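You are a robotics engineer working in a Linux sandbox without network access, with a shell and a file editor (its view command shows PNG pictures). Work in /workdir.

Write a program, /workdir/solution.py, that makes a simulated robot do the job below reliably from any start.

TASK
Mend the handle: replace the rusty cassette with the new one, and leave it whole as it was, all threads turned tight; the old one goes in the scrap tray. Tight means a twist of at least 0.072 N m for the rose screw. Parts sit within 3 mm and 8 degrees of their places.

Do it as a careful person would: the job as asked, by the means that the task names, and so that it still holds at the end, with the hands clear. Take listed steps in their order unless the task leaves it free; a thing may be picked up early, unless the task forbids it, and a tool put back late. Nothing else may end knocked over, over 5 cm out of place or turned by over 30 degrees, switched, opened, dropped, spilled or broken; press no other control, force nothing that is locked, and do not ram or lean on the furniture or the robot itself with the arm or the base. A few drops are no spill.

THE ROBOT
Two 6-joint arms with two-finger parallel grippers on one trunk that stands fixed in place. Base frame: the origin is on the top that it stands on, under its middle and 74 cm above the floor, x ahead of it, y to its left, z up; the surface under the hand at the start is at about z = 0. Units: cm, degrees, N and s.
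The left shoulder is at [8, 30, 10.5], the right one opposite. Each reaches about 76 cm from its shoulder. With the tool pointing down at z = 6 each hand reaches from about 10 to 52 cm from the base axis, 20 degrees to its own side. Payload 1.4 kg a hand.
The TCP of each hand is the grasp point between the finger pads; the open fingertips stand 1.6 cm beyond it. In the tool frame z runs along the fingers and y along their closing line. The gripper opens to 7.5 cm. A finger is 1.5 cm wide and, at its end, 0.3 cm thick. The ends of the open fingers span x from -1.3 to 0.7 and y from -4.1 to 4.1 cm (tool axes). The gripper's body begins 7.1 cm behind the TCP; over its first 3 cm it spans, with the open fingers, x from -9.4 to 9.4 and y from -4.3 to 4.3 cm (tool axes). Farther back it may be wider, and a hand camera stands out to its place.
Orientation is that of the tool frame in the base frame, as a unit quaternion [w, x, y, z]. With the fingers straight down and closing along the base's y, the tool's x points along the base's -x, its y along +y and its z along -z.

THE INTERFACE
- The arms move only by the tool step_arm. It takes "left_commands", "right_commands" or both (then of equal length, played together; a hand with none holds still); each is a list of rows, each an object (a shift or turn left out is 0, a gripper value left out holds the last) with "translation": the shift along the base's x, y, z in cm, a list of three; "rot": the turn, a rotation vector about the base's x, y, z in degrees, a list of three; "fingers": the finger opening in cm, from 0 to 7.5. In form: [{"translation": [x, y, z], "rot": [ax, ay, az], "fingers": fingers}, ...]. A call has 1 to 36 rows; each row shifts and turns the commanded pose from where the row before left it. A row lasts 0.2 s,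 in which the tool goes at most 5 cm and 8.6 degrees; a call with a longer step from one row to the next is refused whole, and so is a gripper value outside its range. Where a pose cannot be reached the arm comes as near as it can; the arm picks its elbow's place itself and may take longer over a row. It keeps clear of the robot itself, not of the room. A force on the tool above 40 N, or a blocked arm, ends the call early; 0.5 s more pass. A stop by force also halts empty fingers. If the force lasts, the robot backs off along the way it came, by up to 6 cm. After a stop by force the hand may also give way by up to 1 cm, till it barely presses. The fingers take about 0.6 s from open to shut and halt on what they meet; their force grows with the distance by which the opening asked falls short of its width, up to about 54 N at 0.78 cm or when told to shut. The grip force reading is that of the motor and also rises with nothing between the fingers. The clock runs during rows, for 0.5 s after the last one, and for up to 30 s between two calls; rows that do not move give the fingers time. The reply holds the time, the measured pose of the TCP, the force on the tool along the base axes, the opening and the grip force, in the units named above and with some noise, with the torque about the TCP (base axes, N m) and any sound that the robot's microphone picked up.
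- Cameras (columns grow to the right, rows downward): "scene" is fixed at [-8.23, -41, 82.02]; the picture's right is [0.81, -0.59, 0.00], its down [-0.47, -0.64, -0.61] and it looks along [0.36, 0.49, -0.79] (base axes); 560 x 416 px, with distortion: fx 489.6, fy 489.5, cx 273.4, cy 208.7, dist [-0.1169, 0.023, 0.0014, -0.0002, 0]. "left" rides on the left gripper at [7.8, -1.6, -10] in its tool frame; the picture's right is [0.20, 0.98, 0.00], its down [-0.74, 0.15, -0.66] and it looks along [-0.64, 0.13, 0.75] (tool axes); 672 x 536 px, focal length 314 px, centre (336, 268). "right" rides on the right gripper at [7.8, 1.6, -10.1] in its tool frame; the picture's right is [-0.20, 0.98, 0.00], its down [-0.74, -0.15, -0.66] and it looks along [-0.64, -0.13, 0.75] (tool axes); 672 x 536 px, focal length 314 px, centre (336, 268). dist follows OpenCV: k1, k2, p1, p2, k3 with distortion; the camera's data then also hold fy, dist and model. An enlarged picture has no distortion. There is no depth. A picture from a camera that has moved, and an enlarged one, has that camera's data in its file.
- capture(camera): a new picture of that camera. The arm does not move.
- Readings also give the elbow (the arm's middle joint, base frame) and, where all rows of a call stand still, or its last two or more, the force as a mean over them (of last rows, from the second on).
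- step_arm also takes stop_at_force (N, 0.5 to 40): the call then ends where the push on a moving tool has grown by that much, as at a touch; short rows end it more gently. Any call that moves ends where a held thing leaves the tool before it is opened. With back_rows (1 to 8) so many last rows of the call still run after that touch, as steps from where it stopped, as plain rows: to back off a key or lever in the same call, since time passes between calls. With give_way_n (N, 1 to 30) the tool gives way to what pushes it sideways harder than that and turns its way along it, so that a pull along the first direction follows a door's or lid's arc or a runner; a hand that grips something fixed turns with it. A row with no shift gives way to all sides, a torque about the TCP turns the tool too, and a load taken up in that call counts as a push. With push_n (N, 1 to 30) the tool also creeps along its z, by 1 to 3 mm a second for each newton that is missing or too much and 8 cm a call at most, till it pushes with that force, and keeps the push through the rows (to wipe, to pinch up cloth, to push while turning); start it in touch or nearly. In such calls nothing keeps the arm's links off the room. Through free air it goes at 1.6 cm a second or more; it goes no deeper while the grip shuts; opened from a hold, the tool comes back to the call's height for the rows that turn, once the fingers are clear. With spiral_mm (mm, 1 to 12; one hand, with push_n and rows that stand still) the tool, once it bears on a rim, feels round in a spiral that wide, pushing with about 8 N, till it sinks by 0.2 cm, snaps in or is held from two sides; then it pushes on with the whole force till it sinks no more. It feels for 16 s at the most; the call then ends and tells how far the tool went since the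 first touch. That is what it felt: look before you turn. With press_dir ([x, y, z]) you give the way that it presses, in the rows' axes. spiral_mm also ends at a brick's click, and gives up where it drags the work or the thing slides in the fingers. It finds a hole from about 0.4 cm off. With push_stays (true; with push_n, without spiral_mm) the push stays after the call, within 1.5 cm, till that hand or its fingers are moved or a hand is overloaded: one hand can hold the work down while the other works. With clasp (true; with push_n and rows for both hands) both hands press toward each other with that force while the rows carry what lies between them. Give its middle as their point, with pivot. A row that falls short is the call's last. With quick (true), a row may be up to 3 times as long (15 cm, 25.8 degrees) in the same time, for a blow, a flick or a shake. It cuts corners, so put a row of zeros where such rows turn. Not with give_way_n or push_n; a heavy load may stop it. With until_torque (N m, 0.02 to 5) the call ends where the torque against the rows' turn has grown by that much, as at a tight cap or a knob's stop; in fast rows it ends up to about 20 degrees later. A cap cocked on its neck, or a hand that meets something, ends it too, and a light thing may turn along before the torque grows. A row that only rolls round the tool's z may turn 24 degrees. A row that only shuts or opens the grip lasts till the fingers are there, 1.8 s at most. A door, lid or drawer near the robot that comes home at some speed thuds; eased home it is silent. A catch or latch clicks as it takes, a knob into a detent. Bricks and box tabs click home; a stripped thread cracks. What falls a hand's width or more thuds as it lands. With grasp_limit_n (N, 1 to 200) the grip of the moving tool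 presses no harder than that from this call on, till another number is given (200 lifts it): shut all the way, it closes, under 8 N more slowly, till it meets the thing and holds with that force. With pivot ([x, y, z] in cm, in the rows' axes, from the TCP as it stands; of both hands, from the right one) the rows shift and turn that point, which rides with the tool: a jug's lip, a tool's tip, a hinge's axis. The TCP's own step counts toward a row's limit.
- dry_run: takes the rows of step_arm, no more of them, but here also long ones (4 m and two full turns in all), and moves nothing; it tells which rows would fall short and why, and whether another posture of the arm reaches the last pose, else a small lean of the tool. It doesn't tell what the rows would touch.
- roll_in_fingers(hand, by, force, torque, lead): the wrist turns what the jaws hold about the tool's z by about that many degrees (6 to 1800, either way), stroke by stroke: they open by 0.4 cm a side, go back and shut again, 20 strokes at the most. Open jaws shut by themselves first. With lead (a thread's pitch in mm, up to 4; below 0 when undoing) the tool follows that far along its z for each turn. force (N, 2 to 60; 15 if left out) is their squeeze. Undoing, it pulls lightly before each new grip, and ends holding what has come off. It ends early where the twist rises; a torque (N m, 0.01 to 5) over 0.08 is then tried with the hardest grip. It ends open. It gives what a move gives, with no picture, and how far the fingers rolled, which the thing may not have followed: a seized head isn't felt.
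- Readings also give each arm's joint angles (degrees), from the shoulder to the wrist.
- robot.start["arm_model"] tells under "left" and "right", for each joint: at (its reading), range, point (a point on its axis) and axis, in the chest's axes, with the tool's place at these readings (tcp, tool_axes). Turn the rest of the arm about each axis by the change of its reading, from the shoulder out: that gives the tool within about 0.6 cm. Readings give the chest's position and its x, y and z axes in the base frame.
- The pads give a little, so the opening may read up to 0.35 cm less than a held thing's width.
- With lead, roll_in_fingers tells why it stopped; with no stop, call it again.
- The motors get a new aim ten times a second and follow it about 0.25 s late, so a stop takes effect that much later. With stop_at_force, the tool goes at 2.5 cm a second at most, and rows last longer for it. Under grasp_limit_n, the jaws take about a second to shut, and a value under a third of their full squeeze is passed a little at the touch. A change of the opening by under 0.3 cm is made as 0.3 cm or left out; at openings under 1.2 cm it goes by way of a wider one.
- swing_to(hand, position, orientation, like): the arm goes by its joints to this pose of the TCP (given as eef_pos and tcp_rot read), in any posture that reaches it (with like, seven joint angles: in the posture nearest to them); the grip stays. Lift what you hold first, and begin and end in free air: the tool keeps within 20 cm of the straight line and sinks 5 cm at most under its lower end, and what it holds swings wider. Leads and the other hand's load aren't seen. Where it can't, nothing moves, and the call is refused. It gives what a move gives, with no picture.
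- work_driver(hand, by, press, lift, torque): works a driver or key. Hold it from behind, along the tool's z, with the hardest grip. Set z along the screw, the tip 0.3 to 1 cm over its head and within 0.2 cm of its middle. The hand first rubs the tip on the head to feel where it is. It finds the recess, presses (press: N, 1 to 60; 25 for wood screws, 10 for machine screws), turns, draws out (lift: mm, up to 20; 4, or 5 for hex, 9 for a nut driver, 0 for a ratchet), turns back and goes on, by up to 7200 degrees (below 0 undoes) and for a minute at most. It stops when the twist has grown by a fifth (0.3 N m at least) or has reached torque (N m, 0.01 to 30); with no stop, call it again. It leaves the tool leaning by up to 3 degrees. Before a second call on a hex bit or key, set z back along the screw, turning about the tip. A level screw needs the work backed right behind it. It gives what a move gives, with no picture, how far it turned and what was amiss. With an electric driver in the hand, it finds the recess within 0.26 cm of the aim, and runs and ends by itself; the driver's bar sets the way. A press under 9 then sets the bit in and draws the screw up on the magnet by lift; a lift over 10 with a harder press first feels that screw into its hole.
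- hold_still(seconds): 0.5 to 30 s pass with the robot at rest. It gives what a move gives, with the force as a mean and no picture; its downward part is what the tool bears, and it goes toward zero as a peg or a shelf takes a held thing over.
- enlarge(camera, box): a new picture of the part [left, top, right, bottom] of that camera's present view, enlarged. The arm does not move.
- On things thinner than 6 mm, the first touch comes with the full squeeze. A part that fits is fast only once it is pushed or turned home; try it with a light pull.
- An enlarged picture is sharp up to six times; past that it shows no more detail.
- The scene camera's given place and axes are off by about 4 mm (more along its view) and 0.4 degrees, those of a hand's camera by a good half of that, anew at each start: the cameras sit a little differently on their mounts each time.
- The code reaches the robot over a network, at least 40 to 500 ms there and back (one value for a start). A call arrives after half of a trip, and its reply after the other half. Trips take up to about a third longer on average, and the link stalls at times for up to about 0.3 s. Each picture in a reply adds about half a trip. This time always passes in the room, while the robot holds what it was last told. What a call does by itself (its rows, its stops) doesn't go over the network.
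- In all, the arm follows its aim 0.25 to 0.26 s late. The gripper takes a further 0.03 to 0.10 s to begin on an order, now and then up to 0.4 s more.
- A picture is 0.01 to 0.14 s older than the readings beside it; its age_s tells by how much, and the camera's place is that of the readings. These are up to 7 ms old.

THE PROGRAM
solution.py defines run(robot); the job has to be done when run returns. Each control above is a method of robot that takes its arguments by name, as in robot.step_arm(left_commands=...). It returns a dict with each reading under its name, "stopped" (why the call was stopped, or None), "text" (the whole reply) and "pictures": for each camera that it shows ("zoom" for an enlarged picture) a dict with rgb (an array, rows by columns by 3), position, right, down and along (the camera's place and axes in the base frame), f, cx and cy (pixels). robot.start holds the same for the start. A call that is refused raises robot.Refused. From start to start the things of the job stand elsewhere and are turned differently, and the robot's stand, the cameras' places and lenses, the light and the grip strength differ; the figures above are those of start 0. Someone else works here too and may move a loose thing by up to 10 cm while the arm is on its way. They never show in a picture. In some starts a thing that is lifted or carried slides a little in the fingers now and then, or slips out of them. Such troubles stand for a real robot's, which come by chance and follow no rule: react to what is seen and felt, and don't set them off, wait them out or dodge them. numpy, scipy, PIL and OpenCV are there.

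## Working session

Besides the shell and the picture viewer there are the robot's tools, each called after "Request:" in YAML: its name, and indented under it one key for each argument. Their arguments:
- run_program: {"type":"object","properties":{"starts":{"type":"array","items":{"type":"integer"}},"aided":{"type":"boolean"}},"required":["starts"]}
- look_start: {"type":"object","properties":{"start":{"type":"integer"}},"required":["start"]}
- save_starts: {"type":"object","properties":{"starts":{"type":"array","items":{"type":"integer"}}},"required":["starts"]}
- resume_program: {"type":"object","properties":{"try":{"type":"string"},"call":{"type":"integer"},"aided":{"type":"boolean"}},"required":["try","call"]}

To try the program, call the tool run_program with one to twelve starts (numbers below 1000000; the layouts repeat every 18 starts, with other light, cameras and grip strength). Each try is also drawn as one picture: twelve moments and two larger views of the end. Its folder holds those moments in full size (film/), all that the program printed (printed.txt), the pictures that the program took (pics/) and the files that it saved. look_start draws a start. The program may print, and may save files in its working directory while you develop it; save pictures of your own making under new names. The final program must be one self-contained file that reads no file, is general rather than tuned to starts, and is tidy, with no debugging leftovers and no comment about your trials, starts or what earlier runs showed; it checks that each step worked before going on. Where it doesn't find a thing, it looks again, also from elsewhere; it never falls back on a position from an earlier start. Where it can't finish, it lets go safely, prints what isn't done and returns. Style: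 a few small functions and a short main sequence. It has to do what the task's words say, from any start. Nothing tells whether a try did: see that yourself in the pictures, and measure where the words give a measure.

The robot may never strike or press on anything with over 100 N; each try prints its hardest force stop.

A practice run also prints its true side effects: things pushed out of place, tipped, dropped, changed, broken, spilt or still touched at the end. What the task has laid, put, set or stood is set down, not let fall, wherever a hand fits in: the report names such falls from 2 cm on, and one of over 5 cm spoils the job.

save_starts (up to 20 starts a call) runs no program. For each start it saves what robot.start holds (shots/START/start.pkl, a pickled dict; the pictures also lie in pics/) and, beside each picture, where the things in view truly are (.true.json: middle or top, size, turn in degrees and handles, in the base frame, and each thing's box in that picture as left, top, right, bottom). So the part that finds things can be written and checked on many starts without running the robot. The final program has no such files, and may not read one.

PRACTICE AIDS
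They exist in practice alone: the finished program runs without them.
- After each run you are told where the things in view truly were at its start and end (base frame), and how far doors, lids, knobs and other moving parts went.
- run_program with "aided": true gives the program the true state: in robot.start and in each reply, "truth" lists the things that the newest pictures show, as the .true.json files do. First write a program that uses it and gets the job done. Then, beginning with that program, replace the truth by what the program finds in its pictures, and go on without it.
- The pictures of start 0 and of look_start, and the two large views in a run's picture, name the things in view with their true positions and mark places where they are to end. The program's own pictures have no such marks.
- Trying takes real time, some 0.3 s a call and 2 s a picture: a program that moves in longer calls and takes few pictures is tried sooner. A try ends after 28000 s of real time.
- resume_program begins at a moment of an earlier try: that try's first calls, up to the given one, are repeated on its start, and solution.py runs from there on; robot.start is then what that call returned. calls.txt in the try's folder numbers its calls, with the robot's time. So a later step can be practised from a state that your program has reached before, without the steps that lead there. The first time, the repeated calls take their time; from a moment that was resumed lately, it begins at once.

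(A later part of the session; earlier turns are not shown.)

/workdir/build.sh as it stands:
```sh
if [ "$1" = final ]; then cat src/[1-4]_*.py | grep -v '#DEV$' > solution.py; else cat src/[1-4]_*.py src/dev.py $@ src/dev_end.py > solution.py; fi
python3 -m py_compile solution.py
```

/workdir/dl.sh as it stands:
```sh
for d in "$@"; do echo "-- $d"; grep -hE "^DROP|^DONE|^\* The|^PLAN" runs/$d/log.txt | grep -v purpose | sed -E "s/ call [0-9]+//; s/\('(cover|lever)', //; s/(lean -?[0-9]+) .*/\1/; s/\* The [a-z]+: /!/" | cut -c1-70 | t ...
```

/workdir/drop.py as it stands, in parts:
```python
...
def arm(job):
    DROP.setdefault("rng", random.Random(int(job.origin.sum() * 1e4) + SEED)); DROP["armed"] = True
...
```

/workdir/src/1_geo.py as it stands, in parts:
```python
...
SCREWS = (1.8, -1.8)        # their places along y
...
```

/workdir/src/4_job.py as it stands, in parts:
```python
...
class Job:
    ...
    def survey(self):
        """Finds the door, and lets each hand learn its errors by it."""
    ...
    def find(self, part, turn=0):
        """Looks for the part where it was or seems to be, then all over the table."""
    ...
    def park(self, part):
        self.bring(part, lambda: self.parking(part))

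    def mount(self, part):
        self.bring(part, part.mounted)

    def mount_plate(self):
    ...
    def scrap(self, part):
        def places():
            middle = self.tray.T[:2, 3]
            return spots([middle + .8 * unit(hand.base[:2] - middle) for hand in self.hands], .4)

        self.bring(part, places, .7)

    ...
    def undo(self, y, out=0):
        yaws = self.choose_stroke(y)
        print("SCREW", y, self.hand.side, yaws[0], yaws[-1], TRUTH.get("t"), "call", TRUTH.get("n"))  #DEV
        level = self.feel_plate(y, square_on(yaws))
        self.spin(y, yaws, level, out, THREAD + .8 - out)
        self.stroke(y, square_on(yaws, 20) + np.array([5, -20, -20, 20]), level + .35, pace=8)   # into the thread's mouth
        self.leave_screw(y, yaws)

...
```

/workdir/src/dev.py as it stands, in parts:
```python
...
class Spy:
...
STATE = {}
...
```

```bash
cd /workdir && bash dl.sh 117_start0 117_start1 117_start3 117_start4 117_start5 117_start7; bash dl.sh 116_start{0,1,2,3,4,5,6,7} | cut -c1-900; cat t49.py
```

```text
-- 117_start0
PLAN lever right yaw 90 lean 0|DONE lever|PLAN cover right yaw 54 lean 0|DROP cover at [-2.1  4.5  7.1] []|PLAN cover right yaw 54 lean 0|DONE cover|PLAN cover right yaw 54 lean 0|DROP cover at [-3.2  6.3  6.9] [(-3.5, 6.5, 4.8), 180)]|PLAN cover right yaw 54 lean 0|!something is in the way down.|!something is in the way down.|PLAN cover right yaw 54 lean 0|!something is in the way down.|!something is in the way down.|PLAN cover right yaw 54 lean 0|!something is in the way down.|!something is in the way down.|
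-- 117_start1
PLAN lever right yaw 90 lean 0|DONE lever|PLAN cover right yaw 54 lean 0|DROP cover at [-2.1  4.2  8.4] [(-0.5, 1.5, 6.3), 40)]|PLAN cover left yaw -76 lean 0|DONE cover|PLAN cover right yaw 54 lean 0|DROP cover at [-2.6  4.8  6.7] [(-4.4, 7.4, 4.8), 0)]|PLAN cover right yaw 54 lean 0|DONE cover|PLAN lever right yaw 90 lean 0|DROP lever at [-4.8 -6.9  4.4] [(-6.1, -2.9, 2.8), 0)]|PLAN lever right yaw -269 lean 0|DONE lever|PLAN lever right yaw 90 lean 0|DROP lever at [-4.5 -6.7  4.4] [(-12.8, -1.2, 2.0), 179)]|!no hand can take it where it has to go.|PLAN lever right yaw -253 lean 0|!it is not where it was.|!no hand can take it where it has to go.|!no hand can take it where it has to go.|!no hand can take it where it has to go.|!no hand can take it where it has to go.|!no hand can take it where it has to go.|!no hand can take it where it has to go.|!no hand can take it where it has to go.|
-- 117_start3
PLAN lever right yaw 90 lean 0|DONE lever|PLAN cover right yaw 54 lean 0|DROP cover at [-0.6  1.7  9.4] [(0.2, -2.1, 7.8), 25)]|PLAN cover left yaw -58 lean 0|DONE cover|PLAN cover right yaw 54 lean 0|DROP cover at [0.6 3.5 9.2] [(1.2, 5.8, 4.8), 0)]|PLAN cover right yaw 30 lean 0|DONE cover|PLAN lever right yaw 90 lean 0|!the right hand was stopped on its way.|PLAN lever right yaw -270 lean 0|DROP lever at [-1.4 -2.4  9.5] [(-2.7, 0.2, 4.5), 91)]|!no hand can take it where it has to go.|!no hand can take it where it has to go.|!no hand can take it where it has to go.|!no hand can take it where it has to go.|!no hand can take it where it has to go.|!no hand can take it where it has to go.|!no hand can take it where it has to go.|!no hand can take it where it has to go.|
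-- 117_start4
PLAN lever right yaw 90 lean 0|DONE lever|PLAN cover right yaw 54 lean 0|DROP cover at [-3.6  6.6  5.1] [(-3.9, 4.8, 4.8), 0)]|PLAN cover left yaw -54 lean 0|DONE cover|PLAN cover right yaw 54 lean 0|DROP cover at [-2.1  4.8  8.3] [(-3.6, 5.6, 4.8), 0)]|PLAN cover right yaw 54 lean 0|DONE cover|PLAN lever right yaw -270 lean 0|DROP lever at [ 3.1 -3.5  7.1] [(3.9, -0.0, 4.4), 15)]|PLAN lever right yaw -260 lean 7|DONE lever|PLAN lever right yaw -270 lean 0|DROP lever at [ 2.5 -2.6  9.3] [(3.5, 6.8, 5.5), 179)]|!no hand can take it where it has to go.|!no hand can take it where it has to go.|!no hand can take it where it has to go.|!no hand can take it where it has to go.|!no hand can take it where it has to go.|!no hand can take it where it has to go.|!no hand can take it where it has to go.|!no hand can take it where it has to go.|!no hand can take it where it has to go.|
-- 117_start5
PLAN lever right yaw 90 lean 0|DONE lever|PLAN cover right yaw 54 lean 0|DROP cover at [-1.7  3.6  9.3] [(0.3, 0.6, 7.3), 17)]|PLAN cover right yaw 55 lean 0|!it is not where it was.|PLAN cover right yaw 55 lean 0|!it is not where it was.|PLAN cover right yaw 55 lean 0|!it is not where it was.|PLAN cover right yaw 55 lean 0|!it is not where it was.|PLAN cover right yaw 55 lean 0|!it is not where it was.|PLAN cover right yaw 55 lean 0|!it is not where it was.|PLAN cover right yaw 55 lean 0|!it is not where it was.|PLAN cover right yaw 55 lean 0|!it is not where it was.|PLAN cover right yaw 55 lean 0|
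-- 117_start7
PLAN lever right yaw 90 lean 0|DONE lever|PLAN cover right yaw 54 lean 0|DROP cover at [-4.   7.   6.9] [(-1.3, 6.7, 4.8), 0)]|PLAN cover right yaw 54 lean 0|DONE cover|PLAN cover right yaw 54 lean 0|DROP cover at [-0.  -0.   9.3] []|PLAN cover right yaw 54 lean 0|!something is in the way down.|!something is in the way down.|PLAN cover right yaw 54 lean 0|!something is in the way down.|!something is in the way down.|PLAN cover right yaw 54 lean 0|!something is in the way down.|!something is in the way down.|
-- 116_start0
PLAN lever right yaw 90 lean 0|DONE lever|PLAN cover right yaw 54 lean 0|DROP cover at [-2.7  5.1  6.9] [(-0.3, 2.8, 5.8), 23)]|
-- 116_start1
PLAN lever right yaw 90 lean 0|DONE lever|PLAN cover right yaw 54 lean 0|DROP cover at [-2.1  4.2  8.3] [(-0.5, 1.5, 6.4), 39)]|
-- 116_start2
PLAN lever right yaw 90 lean 0|DONE lever|PLAN cover right yaw 18 lean 0|DROP cover at [-4.1  7.   6.8] [(-4.2, 4.9, 4.8), 0)]|PLAN cover right yaw 54 lean 0|DONE cover|PLAN cover right yaw 24 lean 0|DROP cover at [-1.7  3.1  9.4] [(-1.2, 3.3, 4.8), 0)]|PLAN cover right yaw 60 lean 0|DONE cover|PLAN lever right yaw 90 lean 0|DROP lever at [-1.5 -3.4  9.5] [(-2.9, -1.4, 4.5), 91)]|
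-- 116_start3
PLAN lever right yaw 90 lean 0|DONE lever|PLAN cover right yaw 54 lean 0|DROP cover at [-0.7  1.5  9.3] [(0.3, -1.4, 4.9), 0)]|PLAN cover right yaw 54 lean 0|DONE cover|PLAN cover right yaw 54 lean 0|DROP cover at [-0.8  2.6  9.4] [(-2.1, 3.1, 5.7), 21)]|PLAN cover left yaw -18 lean 28|!the left hand was stopped on its way.|
-- 116_start4
PLAN lever right yaw 90 lean 0|DONE lever|PLAN cover right yaw 54 lean 0|DROP cover at [-3.7  6.6  5.4] [(-3.3, 4.0, 4.8), 0)]|PLAN cover left yaw -54 lean 0|DONE cover|PLAN cover right yaw 54 lean 0|DROP cover at [-2.4  4.9  6.8] [(-3.6, 6.0, 4.8), 0)]|PLAN cover right yaw 54 lean 0|DONE cover|PLAN lever right yaw -270 lean 0|DROP lever at [ 3.  -3.4  7.3] [(4.0, 0.3, 4.4), 15)]|
-- 116_start5
PLAN lever right yaw 90 lean 0|DONE lever|PLAN cover right yaw 54 lean 0|DROP cover at [-1.7  3.8  9.3] [(-0.1, -0.1, 6.4), 39)]|PLAN cover right yaw 54 lean 0|!it is not where it was.|PLAN cover right yaw 54 lean 0|!it is not where it was.|PLAN cover right yaw 54 lean 0|!it is not where it was.|
-- 116_start6
PLAN lever right yaw 90 lean 0|DONE lever|PLAN cover right yaw 54 lean 0|DROP cover at [-1.2  3.   8.8] [(-1.0, 0.5, 8.3), 59)]|
-- 116_start7
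PLAN lever right yaw 90 lean 0|DONE lever|PLAN cover right yaw 54 lean 0|DROP cover at [-3.9  7.1  6.9] [(-1.8, 7.3, 4.8), 0)]|PLAN cover right yaw 54 lean 0|DONE cover|PLAN cover right yaw 54 lean 0|DROP cover at [0.1 0.1 9.2] [(0.6, 3.5, 5.8), 24)]|
import sys, glob, pickle, time, re
OFFLINE = 1
exec(open("src/1_geo.py").read() + open("src/2_see.py").read() + open("src/2_shape.py").read())
np.set_printoptions(precision=1, suppress=True, linewidth=200)
def load(f):
    d = pickle.load(open(f, "rb")); v = View.__new__(View); v.__dict__.update(d["view"])
    v.log = np.log(cv2.imdecode(v.log, 1).astype(np.float32) + 8); return d, v
def draw(v, part, Ts, name, T0):
    im = np.rint(255 * ((np.exp(v.log) - 8).clip(0, 255) / 255) ** .6).astype(np.uint8)[..., ::-1].copy()
    im = cv2.resize(im, None, fx=2, fy=2)
    for T, c in list(zip(Ts, [(0, 255, 0), (0, 0, 255), (255, 0, 0), (0, 255, 255)]))[::-1]:
        for p in v.project(apply(T, part.lines(v, T)[0])): cv2.circle(im, tuple(np.rint(2 * p + .5).astype(int).tolist()), 1, c, -1)
    c = np.clip(2 * v.project(apply(T0, np.concatenate(part.bodies).mean(0))), 250, 2 * v.size - 250).astype(int)
    cv2.imwrite(name, im[c[1] - 250:c[1] + 250, c[0] - 250:c[0] + 250])
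def first_wides(run, count=1):
    fs = sorted(glob.glob(f"runs/{run}/d*_*.pkl"), key=lambda f: int(re.search(r"/d(\d+)", f)[1]))
    k = len(fs) - 1
    while k > 0 and not (("held" in fs[k] or "locate" in fs[k]) and pickle.load(open(fs[k], "rb"))["found"] is not None and "114_start330" not in run): k -= 1
    return [f for f in fs[k:] if "wide" in f]
if __name__ == "__main__":
    parts = {p.name: p for p in handle_parts()}
    for n, run in enumerate(sys.argv[1:]):
        run, _, skip = run.partition(":")
        f = first_wides(run)[int(skip or 0)]
        d, v = load(f); part = parts[d["part"]]
        G = part.likely(v, resting(part, d["origin"]))
        tr = [(np.array(t["centre"]) - d["origin"], t["tilt"]) for t in d["truth"] or [] if part.name in t["name"] and "centre" in t]
        print(run, part.name, "truth", tr, "likely", [T[:3, 3] for T in G])
        if not G: continue
        t = time.time(); Ts = []
        body = np.concatenate(part.bodies); mid = (body.min(0) + body.max(0)) / 2
        for T in part.tumbled(v, G[0]):
            Ts.append(T); print("    ", apply(T, mid), round(tilt_of(T)), round(part.score, 2), end="")
        print("  ", round(time.time() - t, 1))
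        draw(v, part, Ts, f"tmp/tu{n}.png", G[0])
```

```bash
cd /workdir && cat x15.py
```

```text
RESUME = ("114_start324", 8, 8)
def raw(job, note):
    r = job.robot.capture(camera=job.hand.side)
    o = job.origin
    print("RESULT", note, [(t["name"][-5:], (np.array(t["centre"]) - o).round(1).tolist(), t["tilt"]) for t in r["truth"] if t["name"] in ("rose screw", "rose plate")])
def EXPERIMENT(job, part, places, *a):
    x = -2.5 * np.sign(job.cover.T[0, 3])
    for clearance, speed in [(.75, 1.5), (.75, 1.5), (.75, .01), (1.5, 1.5), (1.5, 1.5), (2.6, 1.5), (2.6, 1.5)]:
        job.load, job.tried = part, []
        while job.held is None:
            job.pick(part, places())
        hand = job.hand
        start = flat(x, 5.5, 5.2 + clearance, yaw_of(part.T)) @ inv(job.held)
        job.carry(part, start)
        raw(job, "held")
        rows = hand.rows([pose([0, 3.9 * speed, 0]) @ start], speed)
        rows[1]["fingers"] = 6.4
        hand.step(rows + [{}] * 3)
        job.held = None
        raw(job, f"dropped {clearance} {speed}")
        job.recover(part)
```

```bash
cd /workdir && cat > x17.py <<'EOF'
SEED = 0
def _run(robot):
    robot = Spy(robot); job = Job(robot); STATE["job"] = job
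    job.survey(); job.find(job.new); job.find(job.tray); job.park(job.lever); job.park(job.cover)
    job.undo(SCREWS[0]); job.undo(SCREWS[1])
    early = int(job.origin.sum() * 1e4) % 2
    if early: arm(job)
    job.park(job.plate); print("DONE park")
    job.scrap(job.rusty); job.mount(job.new)
    for round in range(3):
        arm(job); job.mount_plate(); print("DONE mount")
        arm(job); job.park(job.plate); print("DONE park")
_print = print
def print(*a, **k):
    if str(a[0]).startswith("The "): a = ("* " + a[0],)
    _print(*a, **k)
EOF
sh build.sh drop.py x17.py && echo ok
```

```text
ok
```

Request:
run_program:
  starts: [0,1,2,3,4,5,6,7,8,9,10,11]
  aided: true

```text
start 0: the program ran to its end; ended at 1028 s after 577 calls; force stops 0; side effects: none; picture: runs/118_start0/film.png
truly, at the start (base frame, cm): rose cover middle [23.0, -12.5, 4.8], turned -90.0 degrees; door lever middle [23.0, -7.6, 8.1], turned -90.0 degrees; handle scrap top [33.6, 15.8, 0.4], turned -76.0 degrees; scrap tray middle [33.6, 15.8, 1.1], turned -76.0 degrees; door handle leaflet middle [54.1, 4.1, 13.3], turned -96.0 degrees; cross screwdriver middle [12.7, 7.0, 1.5], turned -109.0 degrees
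truly, at the end (base frame, cm): new cassette middle [23.0, -12.5, 4.0], turned -90.0 degrees; rose plate middle [29.4, -17.9, 3.9], turned -45.0 degrees; rose screw middle [26.4, -11.1, 3.8], turned 50.0 degrees; rose screw middle [29.5, -10.3, 3.8], turned -11.0 degrees; rose cover middle [19.1, -5.5, 4.8], turned -90.0 degrees; door lever middle [17.5, -15.6, 2.8], turned -90.0 degrees; rusty cassette middle [32.8, 16.4, 0.9], turned -59.0 degrees; handle scrap top [33.6, 15.8, 0.4], turned -76.0 degrees; cross screwdriver middle [12.7, 7.0, 1.5], turned -109.0 degrees; scrap tray middle [33.6, 15.8, 1.1], turned -76.0 degrees; door handle leaflet middle [54.1, 4.1, 13.3], turned -96.0 degrees
RESULT failed the screws do not hang rightly in the plate 1026.2

start 1: the program ran to its end; ended at 900 s after 579 calls; force stops 0; side effects: none; picture: runs/118_start1/film.png
truly, at the start (base frame, cm): new cassette middle [22.5, -20.5, 0.5], turned 69.0 degrees; rose cover middle [28.0, -2.5, 4.8], turned -90.0 degrees; door lever middle [28.0, 2.4, 8.1], turned -90.0 degrees; handle scrap top [38.5, 27.8, 0.4], turned -76.0 degrees; scrap tray middle [38.5, 27.8, 1.1], turned -76.0 degrees; cross screwdriver middle [19.6, 22.6, 1.5], turned -113.0 degrees; door handle leaflet middle [57.5, -4.6, 13.3], turned -97.0 degrees
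truly, at the end (base frame, cm): new cassette middle [28.0, -2.5, 4.0], turned 90.0 degrees; rose plate middle [28.3, 1.5, 4.5], turned 130.0 degrees; rose screw middle [29.5, 0.3, 4.9], turned 75.0 degrees; rose screw middle [27.3, 3.3, 4.6], turned 28.0 degrees; rose cover middle [24.1, 4.7, 4.8], turned -90.0 degrees; door lever middle [22.4, -5.7, 2.8], turned -90.0 degrees; rusty cassette middle [37.4, 27.9, 0.9], turned 0.0 degrees; handle scrap top [38.5, 27.8, 0.4], turned -76.0 degrees; cross screwdriver middle [19.6, 22.6, 1.5], turned -113.0 degrees; scrap tray middle [38.5, 27.8, 1.1], turned -76.0 degrees; door handle leaflet middle [57.5, -4.6, 13.3], turned -97.0 degrees
RESULT failed the plate could not be moved 899.5

start 2: the program ran to its end; ended at 848 s after 401 calls; force stops 0; side effects: none; picture: runs/118_start2/film.png
truly, at the start (base frame, cm): new cassette middle [36.4, -33.1, 0.5], turned 167.0 degrees; rose cover middle [33.0, -22.5, 4.8], turned -90.0 degrees; door lever middle [33.0, -17.6, 8.1], turned -90.0 degrees; handle scrap top [49.9, 2.8, 0.4], turned -82.0 degrees; cross screwdriver middle [32.1, 7.4, 1.5], turned -118.0 degrees; door handle leaflet middle [67.3, -19.7, 13.3], turned -91.0 degrees; scrap tray middle [49.9, 2.8, 1.1], turned -82.0 degrees
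truly, at the end (base frame, cm): new cassette middle [33.0, -22.5, 4.0], turned -87.0 degrees; rose plate middle [39.5, -28.0, 3.9], turned 135.0 degrees; rose screw middle [33.9, -19.0, 5.0], turned -179.0 degrees; rose screw middle [32.5, -15.8, 5.0], turned 20.0 degrees; rose cover middle [26.8, -14.6, 4.8], turned -63.0 degrees; door lever middle [27.4, -25.7, 2.8], turned -90.0 degrees; rusty cassette middle [49.6, 2.6, 0.9], turned -60.0 degrees; handle scrap top [49.9, 2.8, 0.4], turned -82.0 degrees; door handle leaflet middle [67.3, -19.7, 13.3], turned -91.0 degrees; scrap tray middle [49.9, 2.8, 1.1], turned -82.0 degrees; cross screwdriver middle [32.1, 7.4, 1.5], turned -118.0 degrees
RESULT failed the screws do not hang rightly in the plate 845.8

start 3: the program ran to its end; ended at 925 s after 568 calls; force stops 0; side effects: none; picture: runs/118_start3/film.png
truly, at the start (base frame, cm): new cassette middle [31.5, -44.4, 0.5], turned -88.0 degrees; rose cover middle [23.0, -17.5, 4.8], turned -90.0 degrees; door lever middle [23.0, -12.6, 8.1], turned -90.0 degrees; scrap tray middle [31.2, 17.5, 1.1], turned -98.0 degrees; door handle leaflet middle [53.7, -8.4, 13.3], turned -101.0 degrees; cross screwdriver middle [11.0, 10.6, 1.5], turned -94.0 degrees
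truly, at the end (base frame, cm): new cassette middle [23.0, -17.5, 4.0], turned -90.0 degrees; rose plate middle [16.6, -3.1, 3.9], turned -45.0 degrees; rose screw middle [15.5, -1.7, 3.3], turned 100.0 degrees; rose screw middle [18.0, -4.2, 5.0], turned 107.0 degrees; rose cover middle [18.9, -10.6, 4.8], turned -90.0 degrees; door lever middle [17.4, -20.7, 2.8], turned -90.0 degrees; rusty cassette middle [29.2, 18.1, 0.9], turned -30.0 degrees; handle scrap top [31.2, 17.5, 0.4], turned -98.0 degrees; cross screwdriver middle [11.0, 10.6, 1.5], turned -94.0 degrees; scrap tray middle [31.2, 17.5, 1.1], turned -98.0 degrees; door handle leaflet middle [53.7, -8.4, 13.3], turned -101.0 degrees
RESULT failed the screws do not hang rightly in the plate 924.0

start 4: the program ran to its end; ended at 930 s after 533 calls; force stops 0; side effects: none; picture: runs/118_start4/film.png
truly, at the start (base frame, cm): new cassette middle [13.8, -6.8, 0.5], turned -51.0 degrees; rose cover middle [28.0, -2.5, 4.8], turned -90.0 degrees; door lever middle [28.0, 2.4, 8.1], turned -90.0 degrees; handle scrap top [36.3, 20.9, 0.4], turned -111.0 degrees; scrap tray middle [36.3, 20.9, 1.1], turned -111.0 degrees; cross screwdriver middle [21.3, 31.2, 1.5], turned -109.0 degrees; door handle leaflet middle [57.9, 0.4, 13.3], turned -80.0 degrees
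truly, at the end (base frame, cm): new cassette middle [28.0, -2.5, 4.0], turned -90.0 degrees; rose plate middle [21.6, -8.0, 3.9], turned -135.0 degrees; rose screw middle [22.8, -6.6, 5.0], turned 120.0 degrees; rose screw middle [20.3, -9.3, 3.3], turned 21.0 degrees; rose cover middle [23.9, 4.4, 4.8], turned -89.0 degrees; door lever middle [33.8, -5.7, 2.8], turned -90.0 degrees; rusty cassette middle [35.4, 21.1, 0.9], turned -120.0 degrees; handle scrap top [36.3, 20.9, 0.4], turned -111.0 degrees; cross screwdriver middle [21.3, 31.2, 1.5], turned -109.0 degrees; scrap tray middle [36.3, 20.9, 1.1], turned -111.0 degrees; door handle leaflet middle [57.9, 0.4, 13.3], turned -80.0 degrees
RESULT failed the screws do not hang rightly in the plate 929.3

start 5: the program ran to its end; ended at 1923 s after 1321 calls; force stops 0; side effects: none; picture: runs/118_start5/film.png
truly, at the start (base frame, cm): new cassette middle [19.7, -23.1, 0.5], turned -162.0 degrees; rose cover middle [33.0, -7.5, 4.8], turned -90.0 degrees; door lever middle [33.0, -2.6, 8.1], turned -90.0 degrees; handle scrap top [46.1, 24.4, 0.4], turned -105.0 degrees; scrap tray middle [46.1, 24.4, 1.1], turned -105.0 degrees; door handle leaflet middle [65.0, -11.7, 13.3], turned -97.0 degrees
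truly, at the end (base frame, cm): new cassette middle [33.0, -7.5, 4.0], turned -90.0 degrees; rose plate middle [39.4, -12.9, 3.9], turned -135.0 degrees; rose screw middle [40.6, -11.6, 3.3], turned 112.0 degrees; rose screw middle [38.2, -14.2, 3.3], turned 79.0 degrees; rose cover middle [29.0, -0.5, 4.8], turned -90.0 degrees; door lever middle [27.4, -10.7, 2.8], turned -89.0 degrees; rusty cassette middle [45.3, 24.8, 0.9], turned -30.0 degrees; handle scrap top [46.1, 24.8, 0.4], turned -105.0 degrees; door handle leaflet middle [65.0, -11.7, 13.3], turned -97.0 degrees; cross screwdriver middle [20.1, 12.4, 1.5], turned -58.0 degrees; scrap tray middle [46.1, 24.8, 1.1], turned -105.0 degrees
RESULT ended 1922.6

start 6: the program ran to its end; ended at 1198 s after 808 calls; force stops 0; side effects: none; picture: runs/118_start6/film.png
truly, at the start (base frame, cm): new cassette middle [45.7, -30.2, 0.5], turned 122.0 degrees; rose cover middle [33.0, -7.5, 4.8], turned -90.0 degrees; door lever middle [33.0, -2.6, 8.1], turned -90.0 degrees; handle scrap top [47.9, 10.0, 0.4], turned -84.0 degrees; cross screwdriver middle [21.7, 20.5, 1.5], turned -128.0 degrees; scrap tray middle [47.9, 10.0, 1.1], turned -84.0 degrees; door handle leaflet middle [68.7, -3.9, 13.3], turned -92.0 degrees
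truly, at the end (base frame, cm): new cassette middle [33.0, -7.5, 4.0], turned 90.0 degrees; rose plate middle [39.5, -12.9, 3.9], turned -135.0 degrees; rose screw middle [41.2, -8.0, 0.3], turned 23.0 degrees; rose screw middle [38.0, -14.1, 3.3], turned -98.0 degrees; rose cover middle [28.9, -0.5, 4.8], turned -90.0 degrees; door lever middle [27.5, -10.6, 2.8], turned -90.0 degrees; rusty cassette middle [47.2, 10.7, 0.9], turned -60.0 degrees; handle scrap top [47.9, 10.0, 0.4], turned -84.0 degrees; scrap tray middle [47.9, 10.0, 1.1], turned -84.0 degrees; door handle leaflet middle [68.7, -3.9, 13.3], turned -92.0 degrees; cross screwdriver middle [21.7, 20.5, 1.5], turned -128.0 degrees
RESULT failed the screws do not hang rightly in the plate 1198.4

start 7: the program ran to its end; ended at 1370 s after 862 calls; force stops 0; side effects: none; picture: runs/118_start7/film.png
truly, at the start (base frame, cm): new cassette middle [17.6, -20.1, 0.5], turned 5.0 degrees; rose cover middle [33.0, -7.5, 4.8], turned -90.0 degrees; door lever middle [33.0, -2.6, 8.1], turned -90.0 degrees; handle scrap top [45.1, 23.2, 0.4], turned -109.0 degrees; scrap tray middle [45.1, 23.2, 1.1], turned -109.0 degrees; cross screwdriver middle [18.9, 16.7, 1.5], turned -115.0 degrees; door handle leaflet middle [64.3, -7.8, 13.3], turned -86.0 degrees
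truly, at the end (base frame, cm): new cassette middle [33.0, -7.5, 4.0], turned 90.0 degrees; rose plate middle [39.5, -12.9, 3.9], turned -45.0 degrees; rose screw middle [34.6, -19.7, 0.3], turned 15.0 degrees; rose cover middle [29.0, -0.5, 4.8], turned -90.0 degrees; door lever middle [27.5, -10.7, 2.8], turned -90.0 degrees; rusty cassette middle [44.1, 23.3, 0.9], turned -30.0 degrees; handle scrap top [45.1, 23.2, 0.4], turned -109.0 degrees; door handle leaflet middle [64.3, -7.8, 13.3], turned -86.0 degrees; cross screwdriver middle [18.9, 16.7, 1.5], turned -115.0 degrees; scrap tray middle [45.1, 23.2, 1.1], turned -109.0 degrees
RESULT failed the screws do not hang rightly in the plate 1369.1

start 8: the program ran to its end; ended at 1713 s after 1312 calls; force stops 1, the hardest at 40 N; side effects: none; picture: runs/118_start8/film.png
truly, at the start (base frame, cm): new cassette middle [29.6, -14.8, 0.5], turned 86.0 degrees; rose cover middle [28.0, -2.5, 4.8], turned -90.0 degrees; door lever middle [28.0, 2.4, 8.1], turned -90.0 degrees; handle scrap top [40.9, 28.2, 0.4], turned -97.0 degrees; scrap tray middle [40.9, 28.2, 1.1], turned -97.0 degrees; cross screwdriver middle [20.7, 29.5, 1.5], turned -122.0 degrees; door handle leaflet middle [61.0, 2.5, 13.3], turned -98.0 degrees
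truly, at the end (base frame, cm): new cassette middle [28.0, -2.5, 4.0], turned 90.0 degrees; rose plate middle [21.5, 12.0, 3.9], turned 135.0 degrees; rose screw middle [22.2, 10.5, 4.7], turned 97.0 degrees; rose screw middle [20.2, 13.3, 3.3], turned 99.0 degrees; rose cover middle [23.8, 4.4, 4.8], turned -90.0 degrees; door lever middle [22.5, -5.6, 2.8], turned -90.0 degrees; rusty cassette middle [39.5, 28.4, 0.9], turned 0.0 degrees; handle scrap top [40.9, 28.2, 0.4], turned -97.0 degrees; cross screwdriver middle [20.7, 29.5, 1.5], turned -122.0 degrees; scrap tray middle [40.9, 28.2, 1.1], turned -97.0 degrees; door handle leaflet middle [61.0, 2.5, 13.3], turned -98.0 degrees
RESULT failed the screws do not hang rightly in the plate 1712.7

start 9: the program ran to its end; ended at 1253 s after 753 calls; force stops 0; side effects: none; picture: runs/118_start9/film.png
truly, at the start (base frame, cm): new cassette middle [31.0, -16.8, 0.5], turned 157.0 degrees; rose cover middle [33.0, -7.5, 4.8], turned -90.0 degrees; door lever middle [33.0, -2.6, 8.1], turned -90.0 degrees; handle scrap top [41.6, 19.9, 0.4], turned -116.0 degrees; scrap tray middle [41.6, 19.9, 1.1], turned -116.0 degrees; cross screwdriver middle [26.9, 26.5, 1.5], turned -66.0 degrees; door handle leaflet middle [61.3, 6.0, 13.3], turned -90.0 degrees
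truly, at the end (base frame, cm): new cassette middle [33.0, -7.5, 4.0], turned 89.0 degrees; rose plate middle [32.2, -9.8, 5.7], turned 60.0 degrees; rose screw middle [31.7, -11.0, 4.3], turned 161.0 degrees; rose screw middle [33.1, -8.6, 6.6], turned 118.0 degrees; rose cover middle [29.0, -0.5, 4.8], turned -120.0 degrees; door lever middle [38.7, -10.6, 2.8], turned -90.0 degrees; rusty cassette middle [40.9, 20.3, 0.9], turned -60.0 degrees; handle scrap top [41.6, 19.9, 0.4], turned -116.0 degrees; cross screwdriver middle [26.9, 26.5, 1.5], turned -66.0 degrees; scrap tray middle [41.6, 19.9, 1.1], turned -116.0 degrees; door handle leaflet middle [61.3, 6.0, 13.3], turned -90.0 degrees
RESULT failed the plate could not be moved 1251.8

start 10: the program ran to its end; ended at 1736 s after 1112 calls; force stops 0; side effects: none; picture: runs/118_start10/film.png
truly, at the start (base frame, cm): new cassette middle [16.9, -7.6, 0.5], turned 165.0 degrees; rose cover middle [33.0, -12.5, 4.8], turned -90.0 degrees; door lever middle [33.0, -7.6, 8.1], turned -90.0 degrees; handle scrap top [43.0, 19.4, 0.4], turned -69.0 degrees; scrap tray middle [43.0, 19.4, 1.1], turned -69.0 degrees; cross screwdriver middle [26.5, 20.7, 1.5], turned -103.0 degrees; door handle leaflet middle [64.8, -12.9, 13.3], turned -83.0 degrees
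truly, at the end (base frame, cm): new cassette middle [33.0, -12.5, 4.0], turned 90.0 degrees; rose plate middle [41.1, -18.2, 2.4], turned -111.0 degrees; rose screw middle [39.3, -12.8, 3.8], turned 17.0 degrees; rose screw middle [38.2, -16.0, 3.8], turned 178.0 degrees; rose cover middle [28.9, -5.6, 4.8], turned -60.0 degrees; door lever middle [27.4, -15.8, 2.8], turned -90.0 degrees; rusty cassette middle [42.0, 19.8, 0.9], turned -61.0 degrees; handle scrap top [43.0, 19.4, 0.4], turned -69.0 degrees; cross screwdriver middle [26.5, 20.7, 1.5], turned -103.0 degrees; scrap tray middle [43.0, 19.4, 1.1], turned -69.0 degrees
RESULT failed the plate could not be moved 1734.9

start 11: the program ran to its end; ended at 1214 s after 613 calls; force stops 1, the hardest at 40 N; side effects: none; picture: runs/118_start11/film.png
truly, at the start (base frame, cm): new cassette middle [18.8, -15.7, 0.5], turned 123.0 degrees; rose cover middle [28.0, -2.5, 4.8], turned -90.0 degrees; door lever middle [28.0, 2.4, 8.1], turned -90.0 degrees; handle scrap top [36.3, 30.4, 0.4], turned -90.0 degrees; scrap tray middle [36.3, 30.4, 1.1], turned -90.0 degrees; cross screwdriver middle [20.8, 21.8, 1.5], turned -56.0 degrees; door handle leaflet middle [60.0, -3.4, 13.3], turned -94.0 degrees
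truly, at the end (base frame, cm): new cassette middle [28.0, -2.5, 4.0], turned 90.0 degrees; rose plate middle [25.8, -4.6, 5.0], turned -80.0 degrees; rose screw middle [25.5, -2.9, 5.4], turned 154.0 degrees; rose screw middle [26.1, -6.3, 4.4], turned 132.0 degrees; rose cover middle [24.0, 4.5, 4.8], turned -90.0 degrees; door lever middle [33.8, -5.7, 2.8], turned -90.0 degrees; rusty cassette middle [35.3, 30.5, 0.9], turned -90.0 degrees; handle scrap top [36.3, 30.4, 0.4], turned -90.0 degrees; scrap tray middle [36.3, 30.4, 1.1], turned -90.0 degrees; cross screwdriver middle [20.8, 21.8, 1.5], turned -56.0 degrees; door handle leaflet middle [60.0, -3.4, 13.3], turned -94.0 degrees
RESULT failed the plate could not be moved 1208.2
```

```bash
cd /workdir && for s in 0 1 2 3 4 5 6 7 8 9 10 11; do echo "-- $s"; grep -hE "^DROP|^DONE|^\* The|^A screw" runs/118_start$s/log.txt | grep -v purpose | sed -E "s/\* The [a-z ]+: /!/; s/DROP plate at/D/; s/'//g" | cut -c1-200 | uniq -c | sed -E 's/^ +1 //; s/^ +//' | tr '\n' '|' | cut -c1-1300; echo; done
```

```text
-- 0
DONE park|D [-3.1  7.9  8.8] call 333 [(plate, (-4.7, 11.6, 3.9), 0), (screw, (-6.0, 10.7, 4.7), 39), (screw, (-4.2, 13.2, 4.7), 39)]|!its screws do not hang right.|DONE mount|D [ 2.  -1.   9.4] call 485 [(plate, (4.6, 3.2, 4.3), 180), (screw, (2.9, 2.6, 5.0), 180), (screw, (6.3, 3.6, 5.0), 180)]|DONE park|

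-- 1
DONE park|!the tray has moved.|D [-4.9 11.4  8.8] call 320 [(plate, (-5.8, 13.3, 3.9), 0), (screw, (-6.9, 11.9, 5.0), 0), (screw, (-4.6, 14.6, 5.0), 0)]|!its screws do not hang right.|DONE mount|D [-0.7  6.5  8.6] call 467 [(plate, (0.0, 4.3, 4.5), 15), (screw, (-1.0, 6.1, 4.6), 46), (screw, (1.2, 3.1, 4.9), 25)]|11 !no hand can take it where it has to go.|

-- 2
DONE park|D [-0.1  0.1  9.4] call 303 [(plate, (0.5, 2.7, 4.3), 180), (screw, (-0.7, 4.3, 5.0), 180), (screw, (1.2, 1.2, 5.0), 180)]|!its screws do not hang right.|

-- 3
DONE park|D [ 5.6 -4.3  6. ] call 343 [(plate, (7.0, -6.9, 3.9), 0), (screw, (5.7, -8.2, 3.3), 0), (screw, (8.3, -5.7, 3.3), 0)]|!its screws do not hang right.|DONE mount|D [ 5.1 -3.9  6.1] call 471 [(plate, (4.3, -4.0, 4.4), 12), (screw, (3.8, -5.7, 4.7), 41), (screw, (5.2, -2.5, 4.7), 41)]|DONE park|

-- 4
DONE park|D [-2.   5.4  8.7] call 354 [(plate, (-3.3, 7.4, 6.5), 0), (screw, (-4.0, 5.7, 7.5), 0), (screw, (-4.0, 5.7, 7.5), 1), (screw, (-2.8, 9.1, 5.8), 0)]|4 !no hand can take it where it has to go.|!it is not where it was.|!its screws do not hang right.|

-- 5
DONE park|D [ 4.1 -3.   5.9] call 317 [(plate, (7.0, -4.3, 3.9), 0), (screw, (5.7, -5.6, 3.3), 0), (screw, (8.3, -3.0, 3.3), 0)]|!its screws do not hang right.|DONE mount|D [ 5.6 -4.6  6.1] call 469 [(plate, (4.2, -2.0, 4.4), 12), (screw, (3.7, -3.7, 4.7), 41), (screw, (5.1, -0.5, 4.7), 43)]|DONE park|D [ 0.1 -0.   9.4] call 592 [(plate, (3.6, -1.4, 4.5), 15), (screw, (3.0, -3.0, 4.6), 44), (screw, (4.3, 0.2, 4.7), 44)]|3 !it is not where it was.|3 !no hand can take it where it has to go.|!it is not where it was.|!its screws do not hang right.|DONE mount|D [ 1.8 -1.2  9.3] call 1066 [(plate, (0.5, 0.9, 4.9), 0), (screw, (0.5, 2.7, 4.7), 0), (screw, (0.6, -0.8, 4.9), 14)]|DONE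 park|D [ 4.1 -3.   6. ] call 1140 [(plate, (10.4, -4.5, 0.4), 0), (screw, (9.2, -6.1, 1.3), 36), (screw, (12.3, -3.8, 1.3), 36)]|!its screws do not hang right.|DONE mount|D [ 6.5 -5.3  6.1] call 1290 [(plate, (4.5, -2.2, 3.9), 0), (screw, (3.7, -3.8, 5.0), 0), (screw, (3.7, -3.8, 5.0), 1), (screw, (5.4, -0.6, 5.0), 0)]|DONE park|

-- 6
DONE park|D [ 3.6 -2.9  7.2] call 318 [(plate, (5.4, -4.7, 3.9), 0), (screw, (4.2, -6.0, 3.3), 0), (screw, (6.1, -3.1, 4.8), 37)]|!its screws do not hang right.|DONE mount|D [ 3.5 -2.7  8.2] call 462 [(plate, (1.5, -1.1, 5.9), 60), (screw, (0.7, -2.6, 4.9), 54), (screw, (1.7, 0.7, 5.8), 60)]|!no hand can take it where it has to go.|!it is not where it was.|DONE park|

-- 7
DONE park|D [ 0.  -0.1  9.2] call 318 [(plate, (5.6, -2.3, 4.5), 13), (screw, (5.4, -4.2, 4.6), 45), (screw, (6.0, -0.5, 4.7), 43)]|2 !it is not where it was.|!its screws do not hang right.|DONE mount|D [ 6.4 -5.5  6.7] call 503 [(plate, (7.3, -4.0, 3.9), 0), (screw, (6.4, -5.2, 4.9), 19), (screw, (8.9, -2.7, 4.7), 39)]|DONE park|D [ 3.7 -2.7  9.3] call 617 [(plate, (6.6, -3.4, 3.9), 0), (screw, (5.6, -5.1, 5.0), 0), (screw, (7.6, -2.1, 5.0), 0)]|!its screws do not hang right.|DONE mount|D [ 1.4 -4.7  7.1] call 773 [(plate, (2.3, -11.9, 0.9), 168), (screw, (0.5, -15.7, 0.3), 84), (screw, (3.5, -12.0, 0.3), 84)]|DONE park|

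-- 8
DONE park|D [-4.7 11.   8.9] call 310 [(plate, (-5.4, 12.8, 3.9), 0), (screw, (-6.7, 11.5, 5.0), 0), (screw, (-4.4, 14.2, 5.0), 0)]|!its screws do not hang right.|!a screw has missed its thread.|DONE mount|D [ 3.5 -3.1  8.4] call 648 [(plate, (2.1, -1.6, 5.0), 28), (screw, (1.3, -3.0, 4.4), 56), (screw, (2.8, 0.1, 5.4), 60)]|DONE park|D [ 4.6 -3.3  6.1] call 791 [(plate, (6.2, -5.1, 3.9), 0), (screw, (4.9, -6.5, 3.3), 0), (screw, (7.6, -3.8, 3.3), 0)]|!its screws do not hang right.|DONE mount|D [ 6.5 -5.5  6.9] call 945 [(plate, (4.7, -3.6, 3.9), 0), (screw, (3.7, -4.7, 4.9), 20), (screw, (5.4, -2.1, 5.0), 0)]|DONE park|D [ 0.  -0.   9.4] call 1037 [(plate, (1.6, -0.8, 5.8), 58), (screw, (0.9, -2.5, 5.2), 68), (screw, (1.7, 1.0, 5.6), 58)]|!no hand can take it where it has to go.|2 !it is not where it was.|!it is not between the fingers.|!its screws do not hang right.|

-- 9
!it has slipped out of the fingers.|DONE park|!something is in the way down.|!it has slid in the fingers.|D [-5.5 10.8  8.7] call 411 [(plate, (-4.8, 11.8, 3.9), 0), (screw, (-6.1, 10.7, 3.3), 0), (screw, (-3.0, 12.4, 4.8), 39)]|!its screws do not hang right.|!a screw has missed its thread.|DONE mount|D [-1.5 -3.7  9.3] call 648 [(plate, (0.4, -3.5, 5.7), 50), (screw, (-0.1, -4.7, 4.3), 62), (screw, (1.3, -2.3, 6.6), 50)]|2 !it is not where it was.|9 !no hand can take it where it has to go.|

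-- 10
DONE park|D [ 4.1 -2.7  7. ] call 340 [(plate, (6.3, -3.7, 3.9), 0), (screw, (5.4, -5.6, 4.7), 40), (screw, (8.0, -2.4, 4.7), 39)]|!its screws do not hang right.|DONE mount|D [ 2.4 -1.6  9.6] call 564 [(plate, (6.4, 0.6, 4.3), 180), (screw, (6.1, 2.5, 5.0), 180), (screw, (6.3, -1.2, 5.0), 180)]|!it is not where it was.|4 !no hand can take it where it has to go.|!the left hand was stopped on its way.|3 !no hand can take it where it has to go.|2 !it is not where it was.|

-- 11
DONE park|D [-1.8  4.9  8.8] call 317 [(plate, (-2.1, 6.1, 6.5), 0), (screw, (-2.2, 4.4, 7.3), 40), (screw, (-0.9, 7.8, 7.3), 37)]|!no hand can take it where it has to go.|!its screws do not hang right.|DONE mount|D [-3.3 -2.5  7.2] call 481 [(plate, (-1.8, -3.2, 5.0), 26), (screw, (-2.1, -1.5, 5.4), 58), (screw, (-1.5, -4.9, 4.4), 58)]|!it is not where it was.|!no hand can take it where it has to go.|!it is not where it was.|2 !no hand can take it where it has to go.|!it is not where it was.|2 !no hand can take it where it has to go.|!it is not where it was.|2 !no hand can take it where it has to go.|
```

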